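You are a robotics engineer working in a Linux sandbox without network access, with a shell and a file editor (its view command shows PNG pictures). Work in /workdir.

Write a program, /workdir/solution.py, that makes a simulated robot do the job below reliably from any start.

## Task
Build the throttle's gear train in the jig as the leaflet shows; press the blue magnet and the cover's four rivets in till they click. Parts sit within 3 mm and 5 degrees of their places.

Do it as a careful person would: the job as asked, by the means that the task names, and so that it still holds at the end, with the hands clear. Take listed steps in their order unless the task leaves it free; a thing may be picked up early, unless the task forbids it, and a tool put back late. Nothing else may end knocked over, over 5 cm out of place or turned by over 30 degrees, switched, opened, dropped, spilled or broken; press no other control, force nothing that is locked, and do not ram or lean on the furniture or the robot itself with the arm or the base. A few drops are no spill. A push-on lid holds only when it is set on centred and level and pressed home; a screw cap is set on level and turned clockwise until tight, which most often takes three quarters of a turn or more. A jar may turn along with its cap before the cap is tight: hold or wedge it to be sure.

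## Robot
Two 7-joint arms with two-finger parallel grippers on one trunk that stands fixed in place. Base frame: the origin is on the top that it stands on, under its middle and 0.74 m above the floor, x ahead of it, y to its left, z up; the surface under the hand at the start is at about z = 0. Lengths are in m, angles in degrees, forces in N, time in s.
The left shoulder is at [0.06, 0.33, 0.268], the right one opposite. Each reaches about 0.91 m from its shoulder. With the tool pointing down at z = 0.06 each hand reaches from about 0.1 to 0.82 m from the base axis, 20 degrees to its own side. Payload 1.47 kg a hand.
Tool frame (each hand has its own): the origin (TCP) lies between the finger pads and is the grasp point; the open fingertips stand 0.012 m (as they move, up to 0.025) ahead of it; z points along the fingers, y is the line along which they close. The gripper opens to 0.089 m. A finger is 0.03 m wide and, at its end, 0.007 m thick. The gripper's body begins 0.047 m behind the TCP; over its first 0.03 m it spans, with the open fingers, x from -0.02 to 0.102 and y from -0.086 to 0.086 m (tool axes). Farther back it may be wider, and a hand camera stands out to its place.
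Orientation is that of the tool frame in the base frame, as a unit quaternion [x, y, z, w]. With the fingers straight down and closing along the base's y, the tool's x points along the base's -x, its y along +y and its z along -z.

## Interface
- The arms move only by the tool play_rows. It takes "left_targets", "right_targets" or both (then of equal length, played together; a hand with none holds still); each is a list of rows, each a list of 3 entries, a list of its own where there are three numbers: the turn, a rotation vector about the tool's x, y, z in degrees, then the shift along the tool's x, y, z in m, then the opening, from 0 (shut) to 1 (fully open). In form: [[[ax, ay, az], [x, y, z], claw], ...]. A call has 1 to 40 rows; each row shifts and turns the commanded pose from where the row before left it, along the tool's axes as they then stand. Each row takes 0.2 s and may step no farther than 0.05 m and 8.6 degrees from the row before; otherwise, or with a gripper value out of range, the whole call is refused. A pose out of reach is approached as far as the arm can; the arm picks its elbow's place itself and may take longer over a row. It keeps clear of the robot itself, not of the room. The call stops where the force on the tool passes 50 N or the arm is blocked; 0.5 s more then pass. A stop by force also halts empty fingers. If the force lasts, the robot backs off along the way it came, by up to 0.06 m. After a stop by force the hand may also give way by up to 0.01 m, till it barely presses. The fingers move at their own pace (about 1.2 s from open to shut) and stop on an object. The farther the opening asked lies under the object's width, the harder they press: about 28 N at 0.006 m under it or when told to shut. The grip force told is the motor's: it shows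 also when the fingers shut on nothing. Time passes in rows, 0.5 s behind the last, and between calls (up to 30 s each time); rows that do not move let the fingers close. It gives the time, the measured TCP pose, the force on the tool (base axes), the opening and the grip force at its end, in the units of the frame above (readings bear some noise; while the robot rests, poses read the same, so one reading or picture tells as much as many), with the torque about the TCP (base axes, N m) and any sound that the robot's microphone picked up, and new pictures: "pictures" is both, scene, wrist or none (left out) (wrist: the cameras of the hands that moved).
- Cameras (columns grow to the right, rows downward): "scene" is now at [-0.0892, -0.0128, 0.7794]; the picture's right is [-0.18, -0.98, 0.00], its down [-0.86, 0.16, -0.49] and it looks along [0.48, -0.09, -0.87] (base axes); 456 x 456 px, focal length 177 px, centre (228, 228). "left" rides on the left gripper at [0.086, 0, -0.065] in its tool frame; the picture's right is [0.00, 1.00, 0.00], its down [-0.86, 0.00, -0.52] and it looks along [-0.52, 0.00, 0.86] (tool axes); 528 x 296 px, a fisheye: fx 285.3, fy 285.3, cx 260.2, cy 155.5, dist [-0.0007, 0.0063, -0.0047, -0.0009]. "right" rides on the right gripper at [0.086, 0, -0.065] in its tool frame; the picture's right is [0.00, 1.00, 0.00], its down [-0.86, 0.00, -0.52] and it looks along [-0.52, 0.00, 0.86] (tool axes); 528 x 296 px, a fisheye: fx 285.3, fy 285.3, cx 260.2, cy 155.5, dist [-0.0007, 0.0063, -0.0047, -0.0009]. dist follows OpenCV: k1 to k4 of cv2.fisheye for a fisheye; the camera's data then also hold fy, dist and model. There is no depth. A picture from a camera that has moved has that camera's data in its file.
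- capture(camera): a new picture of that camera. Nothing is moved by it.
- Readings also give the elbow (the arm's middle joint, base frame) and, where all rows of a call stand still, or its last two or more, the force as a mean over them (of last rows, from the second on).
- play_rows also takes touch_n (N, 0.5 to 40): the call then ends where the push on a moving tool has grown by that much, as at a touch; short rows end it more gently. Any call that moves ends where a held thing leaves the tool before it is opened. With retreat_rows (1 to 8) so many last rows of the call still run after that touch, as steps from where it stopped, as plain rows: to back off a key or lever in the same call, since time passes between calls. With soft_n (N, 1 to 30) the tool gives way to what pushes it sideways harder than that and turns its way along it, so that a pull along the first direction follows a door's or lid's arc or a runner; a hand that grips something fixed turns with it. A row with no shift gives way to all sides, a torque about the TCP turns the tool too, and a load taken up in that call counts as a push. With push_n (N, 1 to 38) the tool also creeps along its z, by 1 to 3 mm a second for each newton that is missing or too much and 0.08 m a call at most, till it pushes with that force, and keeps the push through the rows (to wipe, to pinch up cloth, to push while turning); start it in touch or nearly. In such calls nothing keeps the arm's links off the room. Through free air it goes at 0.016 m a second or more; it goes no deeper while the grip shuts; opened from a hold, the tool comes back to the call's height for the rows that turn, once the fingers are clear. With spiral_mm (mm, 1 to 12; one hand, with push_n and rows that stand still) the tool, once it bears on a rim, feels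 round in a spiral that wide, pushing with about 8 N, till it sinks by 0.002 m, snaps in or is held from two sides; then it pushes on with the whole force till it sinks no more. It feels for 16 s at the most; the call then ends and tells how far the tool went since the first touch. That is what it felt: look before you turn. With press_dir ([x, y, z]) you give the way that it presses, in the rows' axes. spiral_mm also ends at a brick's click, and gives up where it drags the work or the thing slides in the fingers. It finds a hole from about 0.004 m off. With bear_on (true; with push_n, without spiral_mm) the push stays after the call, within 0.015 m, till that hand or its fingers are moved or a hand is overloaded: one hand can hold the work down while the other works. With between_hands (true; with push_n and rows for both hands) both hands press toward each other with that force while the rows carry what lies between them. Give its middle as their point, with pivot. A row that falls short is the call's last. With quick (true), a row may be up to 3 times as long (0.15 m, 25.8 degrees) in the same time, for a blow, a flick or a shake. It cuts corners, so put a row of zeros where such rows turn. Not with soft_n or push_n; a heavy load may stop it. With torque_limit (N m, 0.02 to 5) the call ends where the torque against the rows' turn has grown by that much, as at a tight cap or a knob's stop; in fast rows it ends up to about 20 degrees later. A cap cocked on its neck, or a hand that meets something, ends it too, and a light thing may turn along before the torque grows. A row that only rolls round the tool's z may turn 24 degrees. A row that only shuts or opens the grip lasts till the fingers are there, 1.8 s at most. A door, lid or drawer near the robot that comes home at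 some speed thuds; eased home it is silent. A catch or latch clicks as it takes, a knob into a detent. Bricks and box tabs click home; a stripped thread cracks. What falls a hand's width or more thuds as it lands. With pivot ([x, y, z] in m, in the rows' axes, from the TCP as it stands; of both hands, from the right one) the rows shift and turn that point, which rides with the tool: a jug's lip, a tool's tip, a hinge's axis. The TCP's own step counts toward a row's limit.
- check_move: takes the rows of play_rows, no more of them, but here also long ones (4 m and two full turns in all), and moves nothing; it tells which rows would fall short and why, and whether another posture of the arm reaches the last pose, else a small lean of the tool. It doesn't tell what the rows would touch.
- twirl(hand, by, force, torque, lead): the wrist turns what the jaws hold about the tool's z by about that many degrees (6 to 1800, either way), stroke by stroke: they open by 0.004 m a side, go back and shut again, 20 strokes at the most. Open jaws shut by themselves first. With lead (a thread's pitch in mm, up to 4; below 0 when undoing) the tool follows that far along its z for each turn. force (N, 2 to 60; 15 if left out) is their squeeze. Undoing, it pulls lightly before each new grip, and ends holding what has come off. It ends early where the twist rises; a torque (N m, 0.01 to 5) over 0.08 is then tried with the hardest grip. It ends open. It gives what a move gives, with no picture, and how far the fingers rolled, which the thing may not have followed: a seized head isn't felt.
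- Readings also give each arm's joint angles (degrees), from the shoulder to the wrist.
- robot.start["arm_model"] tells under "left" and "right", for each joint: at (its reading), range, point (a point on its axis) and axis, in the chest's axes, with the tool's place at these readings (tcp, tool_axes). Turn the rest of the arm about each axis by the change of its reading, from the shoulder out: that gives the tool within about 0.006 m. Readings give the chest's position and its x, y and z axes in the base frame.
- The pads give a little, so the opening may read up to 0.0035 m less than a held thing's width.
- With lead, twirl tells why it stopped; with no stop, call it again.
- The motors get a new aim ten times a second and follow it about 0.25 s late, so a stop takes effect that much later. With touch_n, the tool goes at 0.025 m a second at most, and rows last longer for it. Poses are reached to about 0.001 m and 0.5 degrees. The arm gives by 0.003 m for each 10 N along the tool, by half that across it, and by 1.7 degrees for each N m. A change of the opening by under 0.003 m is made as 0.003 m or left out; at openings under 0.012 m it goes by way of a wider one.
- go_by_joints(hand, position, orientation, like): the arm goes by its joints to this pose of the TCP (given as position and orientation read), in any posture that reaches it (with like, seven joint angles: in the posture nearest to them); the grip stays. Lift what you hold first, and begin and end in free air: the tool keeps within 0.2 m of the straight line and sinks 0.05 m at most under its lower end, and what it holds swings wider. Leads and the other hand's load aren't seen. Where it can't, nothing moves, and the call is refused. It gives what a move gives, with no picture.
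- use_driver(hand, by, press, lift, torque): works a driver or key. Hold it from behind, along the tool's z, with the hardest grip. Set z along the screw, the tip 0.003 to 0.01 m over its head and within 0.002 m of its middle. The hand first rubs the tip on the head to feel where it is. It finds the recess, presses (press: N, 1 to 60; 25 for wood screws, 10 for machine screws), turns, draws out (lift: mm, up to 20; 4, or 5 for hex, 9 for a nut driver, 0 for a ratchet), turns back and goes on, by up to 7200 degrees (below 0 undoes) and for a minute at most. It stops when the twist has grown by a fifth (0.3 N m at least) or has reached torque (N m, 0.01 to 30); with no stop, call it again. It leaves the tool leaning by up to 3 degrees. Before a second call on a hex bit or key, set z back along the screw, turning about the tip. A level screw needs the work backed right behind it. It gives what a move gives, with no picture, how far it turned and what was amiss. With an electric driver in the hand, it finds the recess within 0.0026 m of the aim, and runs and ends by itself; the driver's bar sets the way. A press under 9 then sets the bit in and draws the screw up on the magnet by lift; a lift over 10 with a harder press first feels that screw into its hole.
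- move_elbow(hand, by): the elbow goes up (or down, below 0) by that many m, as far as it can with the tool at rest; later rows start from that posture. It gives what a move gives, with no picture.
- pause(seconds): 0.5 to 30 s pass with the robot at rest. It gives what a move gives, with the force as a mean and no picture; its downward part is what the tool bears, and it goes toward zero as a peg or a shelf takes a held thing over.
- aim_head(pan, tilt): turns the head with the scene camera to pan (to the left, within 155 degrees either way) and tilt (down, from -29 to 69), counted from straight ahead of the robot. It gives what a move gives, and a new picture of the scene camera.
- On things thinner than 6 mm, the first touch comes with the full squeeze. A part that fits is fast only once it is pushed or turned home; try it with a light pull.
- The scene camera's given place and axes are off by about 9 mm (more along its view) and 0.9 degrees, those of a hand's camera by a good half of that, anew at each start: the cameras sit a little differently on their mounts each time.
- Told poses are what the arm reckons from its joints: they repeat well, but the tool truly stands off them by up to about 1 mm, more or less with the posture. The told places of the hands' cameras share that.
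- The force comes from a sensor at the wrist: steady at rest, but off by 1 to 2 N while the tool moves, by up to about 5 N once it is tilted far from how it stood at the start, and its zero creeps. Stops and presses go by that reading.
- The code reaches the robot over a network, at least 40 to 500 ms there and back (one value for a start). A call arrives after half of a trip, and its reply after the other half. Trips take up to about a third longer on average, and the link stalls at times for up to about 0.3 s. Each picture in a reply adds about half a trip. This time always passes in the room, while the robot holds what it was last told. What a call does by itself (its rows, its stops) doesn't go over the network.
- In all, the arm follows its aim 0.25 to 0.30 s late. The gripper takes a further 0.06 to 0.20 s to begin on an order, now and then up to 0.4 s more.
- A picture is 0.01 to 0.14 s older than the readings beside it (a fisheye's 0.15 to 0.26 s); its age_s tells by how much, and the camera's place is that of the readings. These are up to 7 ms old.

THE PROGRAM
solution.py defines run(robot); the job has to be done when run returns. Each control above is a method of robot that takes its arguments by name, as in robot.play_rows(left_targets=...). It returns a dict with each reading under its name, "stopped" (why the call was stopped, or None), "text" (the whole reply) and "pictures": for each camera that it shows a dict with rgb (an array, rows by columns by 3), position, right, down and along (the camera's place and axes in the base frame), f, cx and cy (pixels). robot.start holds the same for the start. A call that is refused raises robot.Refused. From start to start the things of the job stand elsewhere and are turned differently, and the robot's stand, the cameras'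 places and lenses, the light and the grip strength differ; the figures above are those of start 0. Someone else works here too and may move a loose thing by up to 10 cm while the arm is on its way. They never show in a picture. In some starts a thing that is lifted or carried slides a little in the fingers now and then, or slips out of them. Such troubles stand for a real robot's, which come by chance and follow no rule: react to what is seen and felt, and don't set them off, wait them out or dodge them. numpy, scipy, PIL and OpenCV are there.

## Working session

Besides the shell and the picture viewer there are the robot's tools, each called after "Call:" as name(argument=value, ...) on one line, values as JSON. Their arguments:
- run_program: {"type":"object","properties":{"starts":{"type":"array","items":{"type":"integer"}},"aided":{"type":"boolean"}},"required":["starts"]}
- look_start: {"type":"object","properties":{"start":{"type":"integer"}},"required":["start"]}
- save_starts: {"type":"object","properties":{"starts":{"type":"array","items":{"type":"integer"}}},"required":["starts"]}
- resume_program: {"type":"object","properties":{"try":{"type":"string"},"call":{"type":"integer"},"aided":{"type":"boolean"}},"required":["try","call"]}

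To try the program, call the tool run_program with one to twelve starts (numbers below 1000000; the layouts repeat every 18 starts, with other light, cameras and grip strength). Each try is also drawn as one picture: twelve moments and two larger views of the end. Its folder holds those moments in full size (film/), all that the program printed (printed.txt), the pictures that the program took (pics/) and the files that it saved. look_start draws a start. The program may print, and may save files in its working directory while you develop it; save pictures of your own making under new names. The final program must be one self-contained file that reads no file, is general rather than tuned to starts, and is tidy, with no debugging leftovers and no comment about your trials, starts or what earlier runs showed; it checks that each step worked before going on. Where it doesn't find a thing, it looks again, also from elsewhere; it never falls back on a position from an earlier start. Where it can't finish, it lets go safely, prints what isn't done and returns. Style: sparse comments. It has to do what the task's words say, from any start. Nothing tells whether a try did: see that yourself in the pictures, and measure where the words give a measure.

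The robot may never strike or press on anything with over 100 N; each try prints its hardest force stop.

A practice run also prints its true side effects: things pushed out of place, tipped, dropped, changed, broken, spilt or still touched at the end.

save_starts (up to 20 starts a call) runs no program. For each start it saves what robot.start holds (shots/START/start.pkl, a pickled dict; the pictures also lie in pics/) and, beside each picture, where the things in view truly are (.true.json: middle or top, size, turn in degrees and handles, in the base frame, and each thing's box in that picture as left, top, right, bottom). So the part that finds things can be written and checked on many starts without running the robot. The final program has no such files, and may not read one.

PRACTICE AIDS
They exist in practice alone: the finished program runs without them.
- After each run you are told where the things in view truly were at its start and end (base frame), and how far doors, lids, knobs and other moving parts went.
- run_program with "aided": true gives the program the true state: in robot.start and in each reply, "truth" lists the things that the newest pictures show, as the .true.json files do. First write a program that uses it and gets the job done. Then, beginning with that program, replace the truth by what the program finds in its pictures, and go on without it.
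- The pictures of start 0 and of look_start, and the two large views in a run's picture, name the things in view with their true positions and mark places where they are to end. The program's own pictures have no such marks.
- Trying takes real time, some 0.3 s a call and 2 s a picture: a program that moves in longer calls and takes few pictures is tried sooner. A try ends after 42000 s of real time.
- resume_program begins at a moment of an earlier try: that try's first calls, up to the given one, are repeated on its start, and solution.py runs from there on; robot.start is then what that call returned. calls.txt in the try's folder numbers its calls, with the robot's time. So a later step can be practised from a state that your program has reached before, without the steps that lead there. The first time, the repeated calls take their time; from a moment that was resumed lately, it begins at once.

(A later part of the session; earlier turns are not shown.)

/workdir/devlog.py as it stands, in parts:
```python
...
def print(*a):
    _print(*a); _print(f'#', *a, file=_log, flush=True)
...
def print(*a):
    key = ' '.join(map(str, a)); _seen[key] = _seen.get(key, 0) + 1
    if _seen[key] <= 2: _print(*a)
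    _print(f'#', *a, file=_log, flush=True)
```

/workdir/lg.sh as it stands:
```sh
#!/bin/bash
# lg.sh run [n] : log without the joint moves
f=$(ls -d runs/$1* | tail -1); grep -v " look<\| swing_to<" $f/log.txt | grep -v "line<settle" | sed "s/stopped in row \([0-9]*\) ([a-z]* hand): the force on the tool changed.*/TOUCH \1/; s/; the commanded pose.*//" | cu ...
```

```bash
cd /workdir && cat src/h_handling.py src/i_job.py; cat dev.sh build.sh devlog.py devtruth.py devstate.py devresume.py
```

```text
# ---------------------------------------------------------------- taking and putting

def review(cell, view):
    """Forgets where a loose part lay if the picture shows that it is gone."""
    for part in cell.parts:
        if part.pose is None or part.fitted or part.racked:
            continue
        middle = part.pose @ part.middle
        if norm(middle - view.eye) < 0.4 and view.inside(view.project(middle), 15):
            sighting = Sighting(view, part, part.pose, cell.solids([part]))
            if sighting.share > 0.6 and likeness([sighting], sighting.slide(part.pose, 0.006)[1]) < 0.35:
                print(f'the {part.name} is no longer where it was')
                part.lose(middle)


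def find_lost(cell):
    for part in cell.parts:
        if part.pose is None and part.grasp is None:
            near = [part.last_seen * [1, 1, 0] + mm(x, y, 0) for x, y in ((0, 0), (0, 0), (-90, 0), (90, 0))
                    if part.last_seen is not None]
            cell.views = []
            if not seek(cell, near + [cell.jig @ mm(x, y, 0) for x, y in SURVEY + WIDER]):
                raise Trouble('a part is nowhere to be seen')


def holder_in(cell, view):
    """The axle's pose from a picture of its holder."""
    holder, axle = Holder(), cell.part('axle')
    pose = Pose(R=cell.jig.R).moved(axle.pose.p - cell.jig.R @ AXLE_STAND)
    solids = [solid for solid in cell.solids([axle]) if not any(solid is own for own in cell.fixtures['racks'])]
    sightings = [Sighting(view, holder, pose, solids)]
    found = fit(sightings, lambda x: nudged(holder, pose, *x), [30, 30, 1])
    return likeness(sightings, found), found @ Pose(AXLE_STAND)


def inspect(cell, part):
    """Measures a loose part from close by and from two sides."""
    for _ in range(3):
        find_lost(cell)
        spot, away = part.pose @ part.middle, 0.17 if part.profile else 0.22
        views = [cell.look_at(spot, away, (0, 20, 35), without=[part])]
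        if part.racked:
            score, pose = holder_in(cell, views[0])
        else:
            views.append(cell.look_at(spot, away, (40, 25, 52, 10), avoid=[views[0].eye], without=[part]))
            solids = cell.solids([part])
            score, pose = locate(part, views, spot, solids)
            sightings = [Sighting(view, part, pose, solids) for view in views]
            score = min([score] + [likeness([s], pose) for s in sightings if s.share > 0.4])
        note('inspect', part.name, round(score, 2), versus(cell, part, pose))
        if score > 0.55:
            part.pose = levelled(pose) if part.profile else pose
            review(cell, views[-1])
            if all(other.pose is not None for other in cell.parts):
                return
        else:
            part.lose(spot)
    raise Trouble(f'the {part.name} could not be measured')


def holds(arm):
    return arm.held is not None and abs(arm.width - arm.held.width) < 2.8 * MM


def check_hold(arm):
    if not holds(arm):
        raise Trouble(f'the {arm.held.name} is not between the fingers')


def see_held(cell, arm, view):
    """Measures how the held part sits between the pads."""
    part, grasp = arm.held, arm.held.grasp
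    pads = UP * (tip_reach(arm.width) - 4 * MM)

    def vary(x):
        return view.tool @ grasp.turned(turn([0, 1, 0], x[3]), pads).moved(x[:3] * MM)

    sightings = [Sighting(view, part, view.tool @ grasp, cell.solids())]
    pose = fit(sightings, vary, [30, 0.3, 0.3, 0.3])
    new = view.tool.inv() @ pose
    note('held', view.name, part.name, round(likeness(sightings, pose), 2), round(sightings[0].share, 2), np.round((new @ part.middle - grasp @ part.middle) / MM, 1), round(new.angle_to(grasp), 1), 'TRUE', slid(cell, arm))


def take(cell, part, plan):
    arm, grip = plan.arm, plan.grip
    part.failures.append((arm.hand, grip.name))
    if abs(arm.width - plan.opening) > 2 * MM:
        arm.grip(plan.opening)
    cell.travel(arm, plan.posture)
    view = cell.look(arm)
    if not part.racked:
        sightings, rough = [Sighting(view, part, part.pose, cell.solids([part]))], part.pose
        pose = fit(sightings, lambda x: nudged(part, rough, *x), [1.5, 1.5, 1])
        note('hover', part.name, round(likeness(sightings, pose), 2), round(sightings[0].share, 2), np.round((pose.p - rough.p) / MM, 2), versus(cell, part, pose))
        if sightings[0].share > 0.3:
            if likeness(sightings, pose) < 0.5:
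                part.lose(rough @ part.middle)
                raise Trouble(f'the {part.name} is no longer where it was')
            part.pose = pose
    source = part.pose @ flat(0, 0, plan.spin)
    tool = source @ grip.tool
    arm.settle(tool.moved(UP * 0.035), MM)
    if arm.line(tool, 0.004, touch_n=6)['stopped']:
        raise Trouble('the fingers met something')
    arm.settle(tool, 0.9 * MM, 2)
    arm.grip(max(0.0, grip.width - 8 * MM))
    grasp = arm.pose.inv() @ source
    part.grasp = Pose(grasp.p * [1, 0, 1] + grip.tool.inv().p * [0, 1, 0], grip.tool.R.T)
    arm.held, part.pose, part.width = part, None, grip.width
    check_hold(arm)
    see_held(cell, arm, cell.look(arm))
    arm.line(arm.aim.moved(UP * HOVER), 0.01)
    part.racked = False
    check_hold(arm)
    see_held(cell, arm, cell.look(arm))
    part.failures.pop()


def see_jig(cell, arm, view):
    """The jig's pose as this picture has it, which cancels the arm's own error in this posture."""
    fitted = [part for part in cell.parts if part.fitted]
    screens = [solid for part in fitted for solid in part.prisms()]
    screens += placed(view.tool, [(frame, size + mm(2, 2, 2, 0)) for frame, size in finger_prisms(view.width)])
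    if arm.held:
        screens += placed(view.tool @ arm.held.grasp, arm.held.shape)
    holes = JIG_HOLES[:6 - min(len(fitted), 2)]

    def vary(x):
        return arm.jig @ flat(x[0] * MM, x[1] * MM, x[3], x[2] * MM)

    def residuals(x):
        return np.r_[((view.project(vary(x) @ points) - uv) * normal).sum(1) * 0.6, x / [2, 2, 0.7, 0.4]]

    x = np.zeros(4)
    for reach in (5, 2):
        points, uv, normal = hole_edges(view, vary(x), holes, reach, lambda p: ~hidden(screens, view.eye, p))
        if len(points) < 20:
            return arm.jig
        x = least_squares(residuals, x, loss='soft_l1', f_scale=0.3).x
    note('jig', len(points), np.round(x, 2), round(float(np.median(np.abs(residuals(x)))) / 0.6, 2))
    return vary(x)


def seats(cell, part, jig):
    """The poses in which the part may be let go in the jig, and the height of the way down to them."""
    spots, entry, release, _ = SEATS[part.name]
    taken = [other.seat for other in cell.parts if other.name == part.name and other.fitted]
    return ([(jig @ Pose(mm(*spot, release)) @ flat(0, 0, spin), 0) for spot in spots if spot not in taken
             for spin in (SPINS if part.profile else [0])], (entry - release + 14) * MM)


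def carry(cell, arm, targets, rise):
    """Brings the held part over the best of the targets; gives that target and the opening for letting go."""
    part = arm.held
    found = put_stations(cell, part, part.grasp.inv(), part.width, targets, rise, [arm], least=-1.5 * MM)
    if not found:
        raise Trouble(f'the {part.name} cannot be put down in this grip')
    _, k, posture, opening = found[arm]
    cell.travel(arm, posture)
    check_hold(arm)
    return targets[k][0], opening


def let_go(arm, opening, rise):
    part = arm.held
    part.pose, part.grasp, arm.held = arm.pose @ part.grasp, None, None
    arm.grip(opening)
    arm.line(arm.aim.moved(UP * rise), 0.01)


def insert(cell, arm):
    """Lowers the held part into its place in the jig, feeling for the way in where it bears on a rim."""
    part = arm.held
    spots, entry, release, home = SEATS[part.name]
    seat, opening = carry(cell, arm, *seats(cell, part, arm.jig))
    seat = arm.jig.inv() @ seat
    view = cell.look(arm)
    jig = see_jig(cell, arm, view) if part.name != 'rivet' else arm.jig
    see_held(cell, arm, view)

    def tool_at(height):
        return jig @ seat.moved(mm(0, 0, height - release)) @ part.grasp.inv()

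    def foot():
        return (jig.inv() @ (arm.pose @ part.grasp.p))[2] / MM

    arm.settle(tool_at(entry + 5))
    clicks = cell.clicks
    arm.line(tool_at(release if release > home + 1 else home - 4), 0.0015, touch_n=4)
    note('down', part.name, np.round((jig.inv() @ (arm.pose @ part.grasp.p) - seat.p) / MM, 1))
    for _ in range(2):
        check_hold(arm)
        if foot() > release + 2:
            arm.play([arm.row()] * 3, push_n=8, spiral_mm=5, press_dir=(arm.pose.R.T @ -UP).tolist())
            arm.aim = arm.pose
            note('spiral', part.name, np.round((jig.inv() @ (arm.pose @ part.grasp.p) - seat.p) / MM, 1))
    cell.look(arm); note('in', 'TRUE', slid(cell, arm))
    if foot() > release + 2.5:
        raise Trouble(f'the {part.name} did not go in')
    let_go(arm, opening, HOVER)
    part.seat = min(spots, key=lambda spot: norm(mm(*spot) - seat.p[:2]))
    part.hand, part.clicked = arm.hand, cell.clicks > clicks
    part.pose, part.fitted = jig @ seat.moved(mm(0, 0, home - release)), True
    cell.look(arm); note('seated', truth_in_jig(cell, part.name))


def lay(cell, arm, targets):
    """Puts the held part down on the bench."""
    part = arm.held
    target, opening = carry(cell, arm, targets, HOVER)
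    see_held(cell, arm, cell.look(arm))
    tool = target @ part.grasp.inv()
    arm.settle(tool.moved(UP * 0.015), MM)
    arm.line(tool.moved(-UP * 0.002), 0.002, touch_n=4)
    let_go(arm, opening, HOVER)


def press(cell, part):
    """Pushes the part home with the shut fingers, harder step by step till it clicks."""
    top = part.pose @ mm(0, 0, part.height) + cell.jig.R @ mm(np.sign(part.seat[0]), 0, 0)
    tools = [Pose(top + UP * (tip_reach(0) + MM), tool_axes(heading(cell.jig.R[:, 0]) + yaw)) for yaw in SPINS]
    found = stations(cell, part, tools, 0.0, [0.0], (0.02, 0.04), np.zeros(len(tools)), cell.arms.values(), least=2.5 * MM)
    if not found:
        raise Trouble(f'the {part.name} cannot be reached to press it')
    arm = min(found, key=lambda arm: found[arm][0] + (arm.hand != part.hand))
    _, k, posture, _ = found[arm]
    arm.grip(0)
    cell.travel(arm, posture)
    arm.settle(tools[k].moved(UP * 0.014), MM)
    rest, clicks = arm.force, cell.clicks
    arm.line(tools[k].moved(-UP * 0.004), 0.0015, touch_n=4)
    note('press touch', np.round((arm.pose.p - tools[k].p) / MM + UP, 1))
    for _ in range(20):
        push = arm.force - rest
        if cell.clicks > clicks or push[2] > (10 if part.clicked else 44) or norm(arm.force) > 46:
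            break
        if arm.line(arm.aim.moved(MM * (push * [0.3, 0.3, 0] - 2.5 * UP)))['stopped']:
            break
    note('press end', np.round((arm.pose.p - tools[k].p) / MM + UP, 1), arm.force - rest, cell.clicks - clicks)
    arm.line(tools[k].moved(UP * 0.04), 0.01)
    cell.look(arm); note('pressed', truth_in_jig(cell, part.name))
    part.clicked |= cell.clicks > clicks
    if not part.clicked:
        raise Trouble(f'the {part.name} did not click')
# ---------------------------------------------------------------- the job

ORDER = ['motor', 'axle', 'spring', 'gear', 'magnet', 'idler', 'cover'] + 4 * ['rivet']


def spun(part, pose):
    return [(pose @ flat(0, 0, spin), 0) for spin in (SPINS if part.profile else [0])]


def lying_over(cell, part):
    """The loose parts that would be swept along if this one were lifted."""
    sweep = np.vstack([part.pose @ (f * part.outline()) + UP * z for f in (1, 0.7) for z in (0.004, 0.01, 0.02)])
    return [other for other in cell.parts if other is not part and not other.fitted and other.pose is not None
            and (other.pose @ other.middle)[2] > (part.pose @ part.middle)[2] + 2 * MM
            and distance(other.prisms(), sweep).min() < 0]


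def lay_anew(cell, part):
    """Moves a part to a free spot of the bench where it can be taken as its seat demands."""
    for tilt in LAYS[part.name]:
        places = free_places(cell, part, tilt)
        for _ in range(4):
            onward = places and plan_move(cell, part, places, *seats(cell, part, cell.jig), most=5.9)
            if not onward and tilt == LAYS[part.name][0]:
                break
            targets = spun(part, onward.source) if onward else places
            plan = targets and plan_move(cell, part, [(part.pose, 0)], targets, HOVER)
            if plan:
                note('relay', part.name, tilt, plan.arm.hand, plan.grip.name, round(plan.cost, 1), onward and (np.round(onward.source.p, 2), round(onward.cost, 1)))
                take(cell, part, plan)
                lay(cell, plan.arm, targets)
                return True
            if not onward:
                break
            places = [place for place in places if norm(place[0].p - onward.source.p) > 0.03]
    return False


def fetch(cell, part):
    """Takes the part in a grip that suits its seat, or does a step toward that; gives the arm that holds it."""
    inspect(cell, part)
    blockers = lying_over(cell, part)
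    if not blockers:
        plan = plan_move(cell, part, [(part.pose, 0)], *seats(cell, part, cell.jig), most=5.9)
        if plan:
            note('plan', plan.arm.hand, plan.grip.name, round(plan.cost, 1), np.round(plan.grip.tool.p / MM, 1), round(plan.opening / MM))
            take(cell, part, plan)
            return plan.arm
        if lay_anew(cell, part):
            return None
        near = [other for other in cell.parts if other is not part and not other.fitted]
        blockers = sorted(near, key=lambda other: norm(other.pose.p - part.pose.p))[:1]
    for other in blockers:
        inspect(cell, other)
        if lay_anew(cell, other):
            return None
    raise Trouble(f'no grip was found for the {part.name}')


def recover(cell):
    """Brings the hands clear after a trouble, and gives up a part that has left the fingers."""
    for arm in cell.arms.values():
        arm.aim = arm.pose
        if arm.held and not holds(arm):
            part, arm.held = arm.held, None
            part.lose(arm.pose @ part.grasp @ part.middle)
            part.dropped = True
            arm.grip(min(FULL_OPEN, arm.width + 0.012))
        if cell.hand_room([arm.pose], arm.width)[0] < 0.02 or arm.held:
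            arm.line(arm.aim.moved(UP * HOVER), 0.01)


def fit_part(cell, name):
    part = cell.part(name)
    for attempt in range(8):
        save_state(cell, name)
        try:
            arm = next((arm for arm in cell.arms.values() if arm.held), None)
            if arm:
                lay(cell, arm, free_places(cell, arm.held, LAYS[arm.held.name][0]))
            if not part.fitted:
                arm = fetch(cell, part)
                if arm:
                    insert(cell, arm)
            if part.fitted:
                if name in ('magnet', 'rivet'):
                    press(cell, part)
                return
        except Trouble as trouble:
            print(f'{name}: {trouble}')
            recover(cell)
    raise Trouble(f'the {name} is not in its place')


def run(robot):
    cell = Cell(robot)
    locate_station(cell)
    for arm in cell.arms.values():
        calibrate_hand(cell, arm)
    survey(cell)
    for name in ORDER:
        fit_part(cell, name)
    for arm in cell.arms.values():
        cell.park(arm)
#!/bin/bash
# dev.sh [run/s_NNN.pkl]: dev build, optionally resuming from a saved state
if [ -n "$1" ]; then echo "RESUME = '$1'" > /tmp/res.py; ./build.sh devlog.py devtruth.py devstate.py /tmp/res.py devresume.py; else ./build.sh devlog.py devtruth.py devstate.py; fi
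#!/bin/bash
cd /workdir; (for f in src/*.py; do cat $f; echo; echo; done; [ -n "$1" ] && cat "$@") | python3 -c "import sys;print(sys.stdin.read().rstrip())" > solution.py; python3 -m py_compile solution.py
import pickle, sys, time
_log = open('log.txt', 'w')
_call = Arm.call
_N = [0]; _T0 = time.time()
_print = print
def print(*a):
    _print(*a); _print(f'#', *a, file=_log, flush=True)
def note(*a):
    _print(f'#', *a, file=_log, flush=True)
def _r(v, n=1): return np.round(np.array(v, float), n).tolist()
def _logged(self, control, **kw):
    t0 = time.process_time()
    try: rep = _call(self, control, **kw)
    except Exception as e:
        _print('REFUSED', control, e, kw.get('like'), file=_log, flush=True); raise
    _N[0] += 1
    who = sys._getframe(1); names = []
    while who and len(names) < 4:
        if who.f_code.co_name not in ('play', '_look', '_logged'): names.append(who.f_code.co_name)
        who = who.f_back
    opts = {k: (_r(v, 2) if k == 'press_dir' else v) for k, v in kw.items() if k not in ('hand', 'position', 'orientation', 'camera', 'like') and not k.endswith('targets')}
    rows = kw.get(self.hand + '_targets')
    extra = [l for l in rep['text'].split('\n') if not l.startswith(('t:', 'left_', 'right_', 'chest', 'head pan', 'pictures', 'left joints', 'right joints'))]
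    _print(_N[0], f"t{self.readings['t']} c{t0:.0f} r{time.time()-_T0:.0f}", self.hand[0], '<'.join(names), len(rows) if rows else '', opts or '', 'p', _r(self.pose.p*1e3), 'F', _r(self.force), 'w', round(self.width*1e3, 1), 'g', rep.get(self.hand+'_grip_force'), ('J' + str(np.round(self.joints).astype(int))) if control == 'go_by_joints' else '', ' | '.join(extra), file=_log, flush=True)
    return rep
Arm.call = _logged
_look0 = Arm.look
def _look(self):
    view = _look0(self)
    f = sys._getframe(1)
    while f.f_code.co_name in ('look', 'look_at'): f = f.f_back
    who = f.f_code.co_name
    view.name = f'v_{_N[0]:03d}_{who}'
    pickle.dump(dict(rgb=view.rgb, focal=view.focal, centre=view.centre, dist=view.dist, told=(view.told.p, view.told.R), tool=(view.tool.p, view.tool.R), width=view.width, mount=view.mount.copy(), hand=self.hand, truth=self.readings.get('truth')), open(view.name + '.pkl', 'wb'))
    return view
Arm.look = _look
_seen = {}
def print(*a):
    key = ' '.join(map(str, a)); _seen[key] = _seen.get(key, 0) + 1
    if _seen[key] <= 2: _print(*a)
    _print(f'#', *a, file=_log, flush=True)
TRUE_NAMES = {'drive motor': 'motor', 'idler axle': 'axle', 'coil spring': 'spring', 'throttle gear': 'gear', 'idler gear': 'idler', 'gear cover': 'cover', 'magnet rotor': 'magnet', 'push rivet': 'rivet'}
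def true_pose(t):
    c = np.array(t['centre']); n = TRUE_NAMES.get(t['name'])
    if n is None: return flat(c[0], c[1], t['yaw'] + 90)
    if n == 'cover': return flat(c[0], c[1], t['yaw'] + 90, c[2] - 0.0345) @ flat(0, -0.0253)
    h = PROFILES[n][-1][1] * MM
    return Pose(c, turn(UP, t['yaw']) @ turn([0, 1, 0], t['tilt'])) @ Pose([0, 0, -h / 2])
_TR = {}
def versus(cell, part, pose):
    c = pose @ (part.middle if part.profile else mm(0, 25.3, 34.5))
    T = [t for t in cell.readings.get('truth') or [] if TRUE_NAMES.get(t['name']) == part.name]
    if not T: return f'at {np.round(c / MM, 1)} tilt {angle(pose.axis, UP):.0f}'
    t = min(T, key=lambda t: norm(np.array(t['centre']) - c))
    return f"err {np.round((c - t['centre']) / MM, 1)} tilt {angle(pose.axis, UP):.0f}/{t['tilt']} yaw {heading(pose.axis if abs(pose.axis[2]) < 0.99 else pose.R[:, 0]):.0f}/{t['yaw']}"
def truth_in_jig(cell, name):
    return [(np.round(cell.jig.inv() @ np.array(t['centre']) / MM, 1).tolist(), t['tilt'], t['yaw']) for t in cell.readings.get('truth') or [] if TRUE_NAMES.get(t['name']) == name]
def _enc(o):
    if isinstance(o, Pose): return ('Pose', o.p, o.R)
    if isinstance(o, (list, tuple)): return type(o)(_enc(v) for v in o)
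    if isinstance(o, dict): return {k: _enc(v) for k, v in o.items()}
    return o
def _dec(o):
    if isinstance(o, tuple) and len(o) == 3 and isinstance(o[0], str) and o[0] == 'Pose': return Pose(o[1], o[2])
    if isinstance(o, (list, tuple)): return type(o)(_dec(v) for v in o)
    if isinstance(o, dict): return {k: _dec(v) for k, v in o.items()}
    return o
_KEYS = ('pose', 'grasp', 'fitted', 'failures', 'racked', 'last_seen', 'dropped', 'clicked', 'hand', 'seat', 'moves', 'width')
def save_state(cell, label):
    d = dict(jig=cell.jig, fixtures=cell.fixtures, arms={h: dict(mount=a.mount, jig=a.jig, aim=a.aim, opening=a.opening, parking=a.parking, held=cell.parts.index(a.held) if a.held else None) for h, a in cell.arms.items()},
             parts=[(p.name, {k: getattr(p, k) for k in _KEYS if hasattr(p, k)}) for p in cell.parts], n=_N[0])
    pickle.dump(_enc(d), open(f's_{_N[0]:03d}.pkl', 'wb')); note('STATE', _N[0], label)
def load_state(robot, path):
    d = _dec(pickle.load(open(path, 'rb'))); cell = Cell(robot); cell.jig, cell.fixtures = d['jig'], d['fixtures']; _N[0] = d['n']
    for name, attrs in d['parts']:
        p = Cover() if name == 'cover' else Part(name); p.__dict__.update(attrs); cell.parts.append(p)
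    for h, a in d['arms'].items():
        cell.arms[h].__dict__.update(a); cell.arms[h].held = None if a['held'] is None else cell.parts[a['held']]
    return cell
def slid(cell, arm):
    """truth against the believed grasp, in tool axes"""
    part = arm.held; pose = arm.pose @ part.grasp
    c = pose @ (part.middle if part.profile else mm(0, 25.3, 34.5))
    T = [t for t in cell.readings.get('truth') or [] if TRUE_NAMES.get(t['name']) == part.name]
    if not T: return None
    t = min(T, key=lambda t: norm(np.array(t['centre']) - c))
    return f"{np.round(arm.pose.R.T @ (t['centre'] - c) / MM, 1)} tilt {t['tilt']}/{angle(pose.axis, UP):.0f}"
def run(robot):
    cell = load_state(robot, '/workdir/runs/' + RESUME)
    done = [p.name for p in cell.parts if p.fitted]
    for name in ORDER[len(done):]:
        fit_part(cell, name)
    for arm in cell.arms.values():
        cell.park(arm)
```

```bash
cd /workdir && cat sm.py; ls runs | tail -40; python3 sm.py 023 -v | cut -c1-170 | head -150
```

```text
# sm.py run : the notable lines of a run's logs
import sys, glob, re
for d in sorted(glob.glob(f'/workdir/runs/{sys.argv[1]}*'), key=lambda d:int(d.split('start')[1])):
    print('==', d.split('/')[-1]); n=''; last=None; rep=0
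    for l in open(d+'/log.txt'):
        l=l.rstrip(); show=False
        if not l.startswith('#'):
            if l.startswith('REFUSED'): continue
            n=l.split()[0]
            if 'thud' in l or 'passed 50' in l or 'blocked' in l: l=l[:60]+' ... '+l[l.find(' g '):][:150]; show=True
        else:
            w=l.split()[1]
            nums=lambda s:[float(x) for x in re.findall(r'-?\d+\.?\d*', s)]
            if w in ('held','in'):
                t=l.split('TRUE')[1]; v=nums(t)
                show=len(v)<5 or max(map(abs,v[:3]))>2.2 or abs(v[3]-v[4])>3.5
            elif w in ('inspect','hover'):
                if 'err' in l:
                    v=nums(l.split('err')[1]); show=max(map(abs,v[:3]))>2.5 or abs(v[3]-v[4])>5 or float(l.split()[3])<0.6
                else: show=True
            elif w=='seated' or w=='pressed': show='-v' in sys.argv
            elif w=='press': show='-v' in sys.argv
            elif w in ('STATE','jig','down','spiral','plan'): show='-v' in sys.argv
            else: show=True
        if show:
            if l==last: rep+=1; continue
            if rep: print(f'     (x{rep+1})'); rep=0
            print(n, l[:170]); last=l
    print('   end', n)
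007_start10
008_start10
009_start10
009_start6
010_start10
010_start6
011_start108
011_start112
011_start118
011_start119
011_start121
011_start122
012_start119
013_start6
014_start6
015_start6
016_start6
017_start6
018_start6
019_start6
020_start6
021_start6
022_start0
022_start1
022_start2
022_start3
022_start4
022_start5
023_start10
023_start11
023_start12
023_start13
023_start14
023_start15
023_start16
023_start17
023_start18
023_start7
023_start8
023_start9
== 023_start7
36 # survey: no place to look from
36 # STATE 36 motor
40 # plan left (29, 0) 2.0 [ 0.   0.  65.4] 41
52 # jig 144 [-0.67 -0.14  0.14  0.07] 0.25
57 # down motor [ 1.   0.4 31.9]
58 # spiral motor [ 1.2  0.2 -0.3]
62 # seated [([0.4, 62.1, 74.0], 0, 104.0)]
62 # STATE 62 axle
64 # plan right (6, 0) 1.7 [ 0.   0.  57.4] 18
76 # held v_076_take axle 0.34 0.37 [3.2 0.5 0. ] 0.0 TRUE [3.  0.7 0.5] tilt 1/0
79 # jig 96 [ 0.   -0.35 -0.1   0.  ] 0.23
81 # down axle [ 0.2  0.4 14.1]
82 # spiral axle [4.7 3.4 4.4]
83 # spiral axle [ 3.  -0.7  0.3]
84 # in TRUE [ 6.7 -0.4 -3.7] tilt 27/1
87 # seated [([-3.6, 24.1, 81.0], 90, 97.0)]
87 # STATE 87 spring
92 # plan right (31, 0) 3.6 [ 0.   0.  27.3] 43
104 # jig 96 [-0.2  -0.41 -0.05  0.06] 0.21
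106 # down spring [0.2 0.3 0.2]
110 # seated [([0.3, 1.1, 84.0], 0, -131.0)]
110 # STATE 110 gear
117 # plan left (19, 2) 4.3 [-1.1  0.  37.8] 31
128 # jig 59 [ 0.07 -0.33  0.56  0.04] 0.27
130 # down gear [-0.5  0.  -0.3]
134 # seated [([0.3, 0.1, 98.0], 0, 62.0)]
134 # STATE 134 magnet
139 # plan right (20, 0) 1.8 [ 0.   0.  28.7] 32
156 # jig 72 [-0.23 -0.03  0.19  0.08] 0.26
158 # down magnet [-0.1  0.1  5.5]
159 # spiral magnet [ 0.   0.2 -0.7]
163 # seated [([0.3, 0.1, 113.0], 0, 137.0)]
167 # press touch [0.4 0.1 0.2]
169 # press end [ 0.4  0.1 -0.1] [-2.7 -2.4 10.7] 0
171 # pressed [([0.3, 0.1, 113.0], 0, 137.0)]
171 # STATE 171 idler
176 # plan right (14, 0) 3.2 [ 0.   0.  44.4] 26
185 # idler: no free way for the arm
186 # STATE 186 idler
197 # plan right (14, 0) 1.0 [ 0.   0.  44.4] 26
209 # jig 48 [ 0.21 -0.25 -0.09  0.08] 0.17
211 # down idler [0.4 0.3 0.2]
215 # seated [([1.4, 36.1, 100.0], 0, -172.0)]
215 # STATE 215 cover
219 # plan right (19, 0) 0.6 [ 0.  26.  79.2] 31
231 # jig 63 [-0.09 -0.07  0.36  0.12] 0.24
233 # down cover [ 0.4  0.2 -0.4]
237 # seated [([0.4, 26.1, 113.0], 0, -90.0)]
237 # STATE 237 rivet
242 # plan right (14, 3) 5.9 [-22.7   0.   29.7] 26
263 # down rivet [ 0.1  0.  -0.4]
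267 # seated [([-72.6, 15.2, 7.0], 90, 155.0), ([88.2, -80.0, 7.0], 90, 19.0), ([83.2, -141.0, 7.0], 90, -35.0), ([52.3, 0.0, 104.0], 0, 14.0)]
271 # press touch [0.6 0.4 1.5]
276 # press end [ 0.4  0.3 -0.3] [-3.7 -4.6 21.3] 1
278 # pressed [([-72.6, 15.2, 7.0], 90, 155.0), ([88.2, -80.0, 7.0], 90, 19.0), ([83.2, -141.0, 7.0], 90, -35.0), ([52.3, 0.0, 102.0], 0, 14.0)]
278 # STATE 278 rivet
282 # plan right (14, 4) 7.3 [-23.3   0.   23.9] 26
296 # down rivet [ 0.2 -0.1  0.4]
300 # seated [([-72.6, 15.2, 7.0], 90, 155.0), ([43.4, 62.0, 104.0], 0, -33.0), ([52.3, 0.0, 102.0], 0, 14.0)]
305 # press touch [0.2 0.5 1.4]
309 # press end [ 0.5  0.5 -0.2] [-2.8 -3.9 17. ] 1
311 # pressed [([-72.6, 15.2, 7.0], 90, 155.0), ([43.4, 62.0, 102.0], 0, -33.0)]
311 # STATE 311 rivet
317 # looking: a move was refused: it found no way there; nothing moved
320 # looking: no free way for the arm
     (x3)
320 # rivet: no place to look from
321 # STATE 321 rivet
323 # looking: no free way for the arm
     (x3)
323 # rivet: no place to look from
324 # STATE 324 rivet
326 # looking: no free way for the arm
     (x3)
326 # rivet: no place to look from
327 # STATE 327 rivet
329 # looking: no free way for the arm
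     (x3)
329 # rivet: no place to look from
330 # STATE 330 rivet
332 # looking: no free way for the arm
     (x3)
332 # rivet: no place to look from
333 # STATE 333 rivet
335 # looking: no free way for the arm
     (x3)
335 # rivet: no place to look from
336 # STATE 336 rivet
351 # relay rivet 90 right (14, 7) 9.1 (array([0.2 , 0.15, 0.01]), np.float64(7.0))
369 # STATE 369 rivet
380 # looking: a move was refused: it found no way there; nothing moved
389 # relay rivet 90 left (14, 5) 6.1 (array([0.2 , 0.15, 0.01]), np.float64(7.0))
398 # held v_398_take rivet 0.95 0.64 [-0.6  0.   0.5] 0.3 TRUE [ 2.3 -0.1 -0.6] tilt 90/90
   end 406
== 023_start8
25 # survey: no place to look from
35 # STATE 35 motor
39 # plan right (29, 0) 2.7 [ 0.   0.  65.4] 41
49 # motor: the arm did not get there
50 # STATE 50 motor
59 # inspect motor 0.46 err [-13.3   5.8  17. ] tilt 0/90 yaw -26/121.0
65 # inspect motor 0.46 err [-14.6   6.2  17. ] tilt 0/90 yaw 30/121.0
71 # inspect motor 0.46 err [-15.3   5.6  17. ] tilt 0/90 yaw -21/121.0
71 # motor: the motor could not be measured
71 # STATE 71 motor
77 # inspect motor 0.46 err [-14.3   5.1  17. ] tilt 0/90 yaw 37/121.0
83 # inspect motor 0.44 err [-8.1  5.9 17. ] tilt 0/90 yaw 12/121.0
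91 # inspect motor 0.43 err [-6.3  5.9 17. ] tilt 0/90 yaw -3/121.0
91 # motor: the motor could not be measured
91 # STATE 91 motor
97 # inspect motor 0.46 err [-13.7   5.4  17. ] tilt 0/90 yaw -21/121.0
103 # inspect motor 0.46 err [-15.    5.9  17. ] tilt 0/90 yaw -22/121.0
109 # inspect motor 0.46 err [-14.8   5.5  17. ] tilt 0/90 yaw -7/121.0
109 # motor: the motor could not be measured
109 # STATE 109 motor
115 # inspect motor 0.46 err [-15.8   5.8  17. ] tilt 0/90 yaw -1/121.0
121 # inspect motor 0.46 err [-14.4   5.6  17. ] tilt 0/90 yaw -56/121.0
   end 123
== 023_start9
36 # STATE 36 motor
42 # plan left (29, 0) 2.0 [ 0.   0.  65.4] 41
57 # jig 94 [ 0.23  0.27 -0.04 -0.06] 0.26
59 # down motor [ 0.2  0.4 31.2]
60 # spiral motor [-1.1 -0.1  0.3]
64 # seated [([0.8, 61.2, 74.0], 0, -76.0)]
64 # STATE 64 axle
67 # plan left (6, 0) 0.4 [ 0.   0.  57.4] 18
79 # jig 96 [ 0.01  0.31  0.39 -0.03] 0.3
81 # down axle [-0.1 -0.3 12.2]
82 # spiral axle [-1.1 -0.6 -0.9]
86 # seated [([0.7, 35.2, 95.0], 0, -164.0)]
86 # STATE 86 spring
90 # plan left (31, 1) 3.6 [ 6.2  0.  29.7] 43
102 # jig 72 [-0.2   0.44  0.34  0.15] 0.35
104 # down spring [-0.  -0.9 10.6]
105 # spiral spring [-0.6 -1.  -0.1]
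109 # seated [([1.5, -0.8, 84.0], 0, 63.0)]
109 # STATE 109 gear
114 # plan left (19, 0) 0.6 [ 0.   0.  33.7] 31
126 # jig 72 [-0.32  0.18 -0.06  0.05] 0.29
128 # down gear [-0.9 -0.6 23.2]
129 # spiral gear [-1.1 -0.8 -0.1]
133 # seated [([0.5, -0.8, 98.0], 0, 91.0)]
133 # STATE 133 magnet
138 # plan left (20, 0) 0.6 [ 0.   0.  28.7] 32
150 # jig 48 [-0.45 -0.19  0.1   0.19] 0.24
152 # down magnet [ 0.5 -0.1  6.7]
153 # spiral magnet [ 0.2 -0.4  1.4]
154 # in TRUE [-1.3 -0.3 -0. ] tilt 6/1Exception ignored on flushing sys.stdout:
BrokenPipeError: [Errno 32] Broken pipe
```

```bash
cd /workdir && cat off.py t10.py ed.py; df -h /workdir | tail -1
```

```text
# offline helpers: load the program's code and saved views
import pickle, glob, sys, numpy as np, cv2
exec(compile(''.join(open(f).read() + '\n' for f in sorted(glob.glob('/workdir/src/*.py'))), 'prog', 'exec'))
np.set_printoptions(precision=2, suppress=True, linewidth=160)
class Fake:
    class Refused(Exception): pass
    def __init__(s, n): s.start = pickle.load(open(f'/workdir/shots/{n % 18}/start.pkl', 'rb'))
def set_joints(arm, q):
    arm.readings[f'{arm.hand}_joint angles'] = list(q); p = arm.chain.pose(np.array(q, float))
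    arm.readings[f'{arm.hand}_position'] = p.p; arm.readings[f'{arm.hand}_orientation'] = Rot.from_matrix(p.R).as_quat(); arm.aim = p
def load(f, mount=None):
    d = pickle.load(open(f, 'rb'))
    if 'told' in d:
        R = d['told'][1]
        pic = dict(rgb=d['rgb'], f=d['focal'][0], fy=d['focal'][1], cx=d['centre'][0], cy=d['centre'][1], dist=d['dist'], position=d['told'][0], right=R[:, 0], down=R[:, 1], along=R[:, 2])
        v = View(pic, d['mount'] if mount is None else mount, Pose(*d['tool']), d['width']); v.truth = d.get('truth'); v.hand = d['hand']
    else:
        v = View(d, np.zeros(6) if mount is None else mount); v.tool = v.told @ CAMERA.inv(); v.width = FULL_OPEN
    v.name = f.split('/')[-1][:-4]
    return v
def zoom(view, centre, half, sc, curves=(), gamma=1.0, pix=(), label=None, rgb=None):
    u, v = view.project(np.array(centre))
    M = np.array([[-1/sc, 0, u+half], [0, -1/sc, v+half]]); n = int(2*half*sc)
    im = cv2.warpAffine(view.rgb if rgb is None else rgb, M, (n, n), flags=cv2.INTER_CUBIC | cv2.WARP_INVERSE_MAP)
    im = (255*(im/255.)**gamma).astype(np.uint8)[..., ::-1].copy()
    for uvs, col in [(view.project(P), (0, 255, 0)) for P in curves] + [(p, (255, 0, 255)) for p in pix]:
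        for a in np.stack([(u+half-uvs[:, 0])*sc, (v+half-uvs[:, 1])*sc], -1): cv2.circle(im, (int(a[0]*16), int(a[1]*16)), 13, col, -1, cv2.LINE_AA, 4)
    if label: cv2.putText(im, label, (3, 14), 0, 0.45, (0, 255, 255), 1)
    return im
def grid(ims, cols, out='/workdir/v/m.png'):
    H = max(i.shape[0] for i in ims); W = max(i.shape[1] for i in ims)
    ims = [np.pad(i, ((0, H-i.shape[0]), (0, W-i.shape[1]), (0, 0))) for i in ims]
    while len(ims) % cols: ims.append(ims[0]*0)
    cv2.imwrite(out, np.vstack([np.hstack(ims[i:i+cols]) for i in range(0, len(ims), cols)]))
exec(open('/workdir/devtruth.py').read())
def dataset(run, pat='*'):
    cal = pickle.load(open(f'/workdir/runs/{run}/cal.pkl', 'rb'))
    views = []
    for f in sorted(glob.glob(f'/workdir/runs/{run}/v_{pat}.pkl')):
        v = load(f); v.mount = cal['mount'][v.hand]; views.append(v)
    return cal, views
RUNS = [f'011_start{n}' for n in (108, 112, 118, 119, 121, 122)]
def make(n): return Cover() if n == 'cover' else Part(n)
def true_cell(run, cal, truth=None):
    cell = Cell(Fake(int(run.split('start')[1]))); cell.jig = Pose(*cal['jig']['right'])
    cell.fixtures = dict(jig=placed(cell.jig, JIG), racks=placed(cell.jig, HOLDER + RACK), sign=placed(cell.jig, SIGN_FRAME))
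    for t in truth or cal['truth']:
        if t['name'] in TRUE_NAMES:
            p = make(TRUE_NAMES[t['name']]); p.pose = true_pose(t); p.c = np.array(t['centre']); p.t = t; cell.parts.append(p)
        else: cell.fixtures['leaflet'] = placed(true_pose(t), LEAFLET); cell.leaflet = true_pose(t)
    return cell
_N = [0]
exec(open('/workdir/devstate.py').read())
def state(run, n): 
    d = glob.glob(f'/workdir/runs/{run}*')[-1]
    return load_state(Fake(int(d.split('start')[1])), f'{d}/s_{n:03d}.pkl')
def vw(run, n): return load(glob.glob(f'/workdir/runs/{run}*/v_{n:03d}_*.pkl')[-1])
def note(*a): print(*a)
from off import *
import re
name=sys.argv[1]; ims=[]; res=[]
for d in sorted(glob.glob('runs/02[23]_*')):
    L=open(d+'/log.txt').read()
    for nm in re.findall(r'# held (v_\w+(?:insert|lay)) '+name+' ', L)[:2]:
        v=load(f'{d}/{nm}.pkl'); part=make(name)
        T=min([t for t in v.truth if TRUE_NAMES.get(t['name'])==name], key=lambda t:norm(np.array(t['centre'])-v.tool.p), default=None)
        if T is None or T['tilt']>5: continue
        pose=Pose(np.array(T['centre'])-part.middle)
        pose=pose.moved(-v.tool.R[:,1]*((v.tool.inv()@pose.p)[1]))
        fing=placed(v.tool,[(f,s+mm(1,0,1,0)) for f,s in finger_prisms(v.width)])
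        P,A=contour(part,pose,v.eye,fing)
        xs=np.arange(-8,8.1,0.25); ys=np.arange(-1,1.1,0.5)
        X=v.tool.R[:,0]*[1,1,0]; X=unit(X)
        sh=(xs[:,None,None]*X+ys[None,:,None]*v.tool.R[:,1])*MM
        S=sharpness(v,(pose@P)[None,None]+sh[:,:,None],A@pose.R.T)
        upright=np.abs(A[:,2])>0.5
        s=0.5*S[...,upright].mean(-1)+0.5*S[...,~upright].mean(-1)
        i,j=np.unravel_index(s.argmax(),s.shape)
        other=s.max(1)[np.abs(xs-xs[i])>1.5].max()
        print(d[5:],nm,len(P),f'x {xs[i]:.2f} y {ys[j]:.1f} s {s.max():.2f} next {other:.2f}'); res.append(xs[i])
        ims.append(zoom(v,pose@part.middle,50 if name!='motor' else 70,3.2 if name!='motor' else 2.28,[pose@P+sh[i,j]],gamma=0.7))
print(np.mean(res),np.std(res)); grid(ims,5)
def sub(f, a, b):
    f='/workdir/src/'+f if '/' not in f else f
    s=open(f).read(); assert s.count(a)==1, (f, a, s.count(a)); open(f,'w').write(s.replace(a,b))
def between(f, a, b, new):
    """replace from marker a up to (not including) marker b"""
    f='/workdir/src/'+f if '/' not in f else f
    s=open(f).read(); assert s.count(a)==1, (f, a, s.count(a)); i=s.index(a); j=s.index(b, i+1) if b else len(s)
    open(f,'w').write(s[:i]+new+s[j:])
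/dev/vda        252G  2.8G   79G   4% /
```

```bash
cd /workdir && cat > t11.py <<'E'
import glob,re,sys
import numpy as np
for d in sorted(sum([glob.glob(f'runs/{r}_*') for r in sys.argv[1:]],[]), key=lambda d:int(d.split('start')[1])):
    seq=[]; out=[]
    for l in open(d+'/log.txt'):
        if l.startswith('# held') and 'TRUE [' in l:
            w=l.split(); v=[float(x) for x in re.findall(r'-?\d+\.?\d*', l.split('TRUE')[1])]
            if 'take' in w[2] and (not seq or 'take' not in seq[-1][0] or len(seq)>=2): seq=[]
            seq.append((w[2],w[3],np.array(v[:3]),v[3]-v[4]))
            if len(seq)>1:
                dv=seq[-1][2]-seq[-2][2]; dt=seq[-1][3]-seq[-2][3]
                if np.abs(dv).max()>1.3 or abs(dt)>2: out.append(f'{w[2]} {w[3]} {dv.round(1)} {dt}')
    print(d[5:], out)
E
python3 t11.py 022 023
```

```text
022_start0 ['v_074_take axle [ 0.4 -1.4 -0.8] 0.0']
022_start1 []
022_start2 []
022_start3 []
022_start4 []
022_start5 []
023_start7 []
023_start8 []
023_start9 []
023_start10 []
023_start11 ['v_468_take spring [-1.1  1.5 -0. ] -1.0']
023_start12 []
023_start13 []
023_start14 ['v_115_insert spring [-0.3 -0.5  2.8] 0.0', 'v_248_lay rivet [ 0.2 -0.6 -1.7] 0.0']
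023_start15 []
023_start16 ['v_184_lay idler [ 3.5  1.  -2.9] 110.0']
023_start17 []
023_start18 []
```

```bash
cd /workdir && ./lg.sh 023_start14 400 | awk '/STATE.*spring/{c++} c>=1' | head -60 | cut -c1-200; for s in 10 11 12 13 14 15 16 17 18; do echo -n "$s: "; tail -1 runs/023_start$s/log.txt | cut -c1-60; done
```

```text
# STATE 80 spring
# inspect spring 0.9 err [-0.  -0.6  0. ] tilt 0/0 yaw -4/121.0
# plan left (31, 0) 3.3 [ 0.   0.  27.3] 43
85 t146.7 c60 r790 l grip<take<fetch<fit_part 1  p [195.0, 563.5, 348.0] F [0.1, -0.4, -0.1] w 42.9 g 0.0  
# hover spring 0.91 1.0 [0.05 2.14 0.  ] err [0.  1.6 0. ] tilt 0/0 yaw -4/121.0
92 t160.8 c61 r799 l line<take<fetch<fit_part 9 {'touch_n': 6} p [408.1, 311.4, 26.7] F [0.1, -0.1, -0.4] w 42.9 g 0.1  
93 t162.2 c61 r799 l grip<take<fetch<fit_part 1  p [408.0, 311.4, 26.7] F [0.3, -0.4, -0.4] w 22.7 g 0.0  
# spring: the spring is not between the fingers
94 t163.6 c61 r800 l grip<recover<fit_part<run 1  p [408.0, 311.4, 26.7] F [0.1, 0.0, -0.2] w 34.8 g 0.1  
95 t165.5 c61 r801 l line<recover<fit_part<run 5  p [407.5, 311.6, 72.3] F [-0.1, -0.3, -0.4] w 34.8 g 0.0  
# STATE 95 spring
# inspect spring 0.89 err [-0.3  2.   0. ] tilt 0/0 yaw 5/117.0
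# plan left (31, 1) 3.5 [ 6.2  0.  29.7] 43
104 t183.4 c64 r817 l grip<take<fetch<fit_part 1  p [328.7, 263.4, 85.2] F [0.1, 0.4, -0.3] w 42.9 g 0.0  
# hover spring 0.9 1.0 [ 0.22 -0.19  0.  ] err [-0.1  1.8  0. ] tilt 0/0 yaw 4/117.0
108 t189.3 c64 r822 l line<take<fetch<fit_part 9 {'touch_n': 6} p [312.2, 275.1, 29.6] F [0.1, 0.5, -0.3] w 42.9 g 0.2  
109 t191.0 c64 r823 l grip<take<fetch<fit_part 1  p [312.3, 275.0, 29.7] F [0.0, 0.4, -0.5] w 31.6 g 22.3  
# held v_110_take spring 0.9 0.84 [-1.9 -0.8  2.1] 1.1 TRUE [ 1.3 -0.2 -0.4] tilt 0/0
111 t193.4 c64 r826 l line<take<fetch<fit_part 5  p [312.1, 275.2, 74.2] F [0.1, 0.0, -1.1] w 31.6 g 22.2  
# held v_112_take spring 0.88 0.84 [-2.  -0.6  2.2] 1.2 TRUE [ 1.6 -0.2 -1. ] tilt 0/0
# jig 48 [ 0.28 -0.13 -0.57  0.08] 0.25
# held v_115_insert spring 0.93 0.85 [-0.5 -0.1  2.1] 0.8 TRUE [ 1.3 -0.7  1.8] tilt 0/0
117 t206.4 c65 r839 l line<insert<fit_part<run 30 {'touch_n': 4} p [359.5, -146.9, 108.2] F [-0.2, 0.4, 0.3] w 31.6 g 22.9  TOUCH 30
# down spring [-0.1 -0.6  1. ]
# in TRUE [ 1.4 -0.4  0.1] tilt 0/0
119 t208.3 c65 r841 l grip<let_go<insert<fit_part 1  p [359.5, -146.9, 108.1] F [-0.4, 0.2, -0.1] w 35.6 g 0.0  
120 t210.2 c65 r842 l line<let_go<insert<fit_part 5  p [359.1, -147.2, 153.3] F [-0.1, 0.0, -0.7] w 35.6 g 0.1  
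# seated [([0.3, -0.8, 84.0], 0, 53.0)]
# STATE 121 gear
# inspect gear 0.98 err [-0.2  0.5  0. ] tilt 0/0 yaw 4/-177.0
# plan left (19, 0) 0.9 [ 0.   0.  33.7] 31
127 t252.2 c109 r1263 l grip<take<fetch<fit_part 1  p [309.7, 175.8, 87.3] F [-0.5, -0.1, -0.4] w 31.6 g 0.1  
# hover gear 0.98 1.0 [-0.32 -0.63  0.  ] err [-0.5 -0.1  0. ] tilt 0/0 yaw 4/-177.0
131 t257.6 c109 r1267 l line<take<fetch<fit_part 9 {'touch_n': 6} p [318.2, 189.1, 33.1] F [0.0, -0.2, -0.3] w 31.6 g 0.0  
132 t259.7 c109 r1269 l grip<take<fetch<fit_part 1  p [318.3, 189.0, 33.4] F [-0.1, 0.0, 0.0] w 20.0 g 22.3  
# held v_133_take gear 0.97 0.68 [ 0.3  1.2 -0.7] 1.2 TRUE [ 0.1  0.4 -0. ] tilt 0/0
134 t262.0 c109 r1271 l line<take<fetch<fit_part 5  p [318.0, 189.1, 79.2] F [-0.2, 0.2, -0.5] w 20.0 g 22.1  
# held v_135_take gear 0.98 0.69 [ 1.   0.9 -1.2] 1.5 TRUE [ 0.1  0.1 -0.2] tilt 0/0
# jig 88 [-0.31 -0.3   0.21 -0.1 ] 0.3
# held v_138_insert gear 0.97 0.69 [ 1.6  0.9 -1. ] 0.8 TRUE [-0.2  0.1  0.6] tilt 0/0
143 t275.1 c109 r1284 l line<insert<fit_part<run 22 {'touch_n': 4} p [359.4, -152.6, 142.7] F [0.5, -0.8, -0.9] w 19.7 g 21.8  TOUCH 9
# down gear [ 0.4 -0.5 19.1]
144 t294.3 c109 r1302 l insert<fit_part<run<<module> 3 {'push_n': 8, 'spiral_mm': 5, 'press_dir': [0.0, 0.01, 1.0]} p [360.2, -153.1, 121.9] F [-8.3, -2.2, 11.6] w 19.7 g 21.4  the left tool went sinc
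# spiral gear [ 0.9 -1.2 -1.7]
# in TRUE [-0.3  0.2 -1.5] tilt 0/0
146 t296.9 c109 r1305 l grip<let_go<insert<fit_part 1  p [359.8, -152.9, 121.8] F [-0.2, -0.1, -0.1] w 24.8 g 0.1  
147 t299.5 c109 r1307 l line<let_go<insert<fit_part 5  p [365.0, -148.6, 159.7] F [0.1, 0.3, -0.3] w 24.8 g 0.0  
# seated [([0.3, 0.2, 98.0], 0, 177.0)]
# STATE 148 magnet
# inspect magnet 0.94 err [-0.8  0.3 -0.5] tilt 0/0 yaw 2/5.0
# plan right (20, 1) 2.7 [ 5.9  0.  30.9] 32
154 t309.7 c111 r1316 r grip<take<fetch<fit_part 1  p [195.9, -564.0, 348.0] F [-0.2, 0.0, -0.6] w 32.1 g 0.0  
# hover magnet 0.99 1.0 [-0.57 -0.9   0.  ] err [-1.4 -0.6 -0.5] tilt 0/0 yaw 1/5.0
162 t326.8 c112 r1326 r line<take<fetch<fit_part 9 {'touch_n': 6} p [205.4, -195.9, 30.4] F [0.5, -0.1, -0.7] w 32.1 g 0.1  
163 t328.8 c112 r1327 r grip<take<fetch<fit_part 1  p [205.5, -195.8, 30.5] F [0.1, -0.1, -0.4] w 19.7 g 18.6  
# held v_164_take magnet 0.97 0.79 [ 0.3 -0.2 -0.4] 0.2 TRUE [ 0.5 -0.1 -0.7] tilt 0/0
165 t331.0 c112 r1330 r line<take<fetch<fit_part 5  p [205.6, -196.1, 75.8] F [0.0, -0.5, -1.0] w 19.7 g 19.7  
# held v_166_take magnet 0.97 0.84 [ 0.2 -0.4 -0.2] 0.1 TRUE [ 0.7 -0.4 -0.4] tilt 0/0
# jig 72 [-0.51 -0.02  0.13  0.01] 0.21
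# held v_169_insert magnet 0.93 0.89 [-0.3 -0.5  0.7] 0.1 TRUE [ 1.  -0.2 -0.7] tilt 0/0
10: 93 t164.3 c26 r199 r look<look<take<fetch   p [398.0, -23.9,
11: # axle: a part is nowhere to be seen
12: 118 t215.2 c74 r861 r look<look<take<fetch   p [58.7, 135.6,
13: 73 t136.8 c25 r190 l look<look<take<fetch   p [400.4, 345.3,
14: # inspect rivet 0.95 err [-1.   0.5 -0. ] tilt 90/90 yaw 109
15: 131 t244.3 c67 r871 l look<look<look_at<inspect   p [250.4, 
16: # inspect idler 0.93 err [1.5 0.2 0.2] tilt 147/145 yaw -13/
17: 81 t155.5 c25 r187 l look<look<take<fetch   p [298.8, 444.4,
18: 113 t212.5 c67 r850 l look<look<look_at<inspect   p [258.5, 
```

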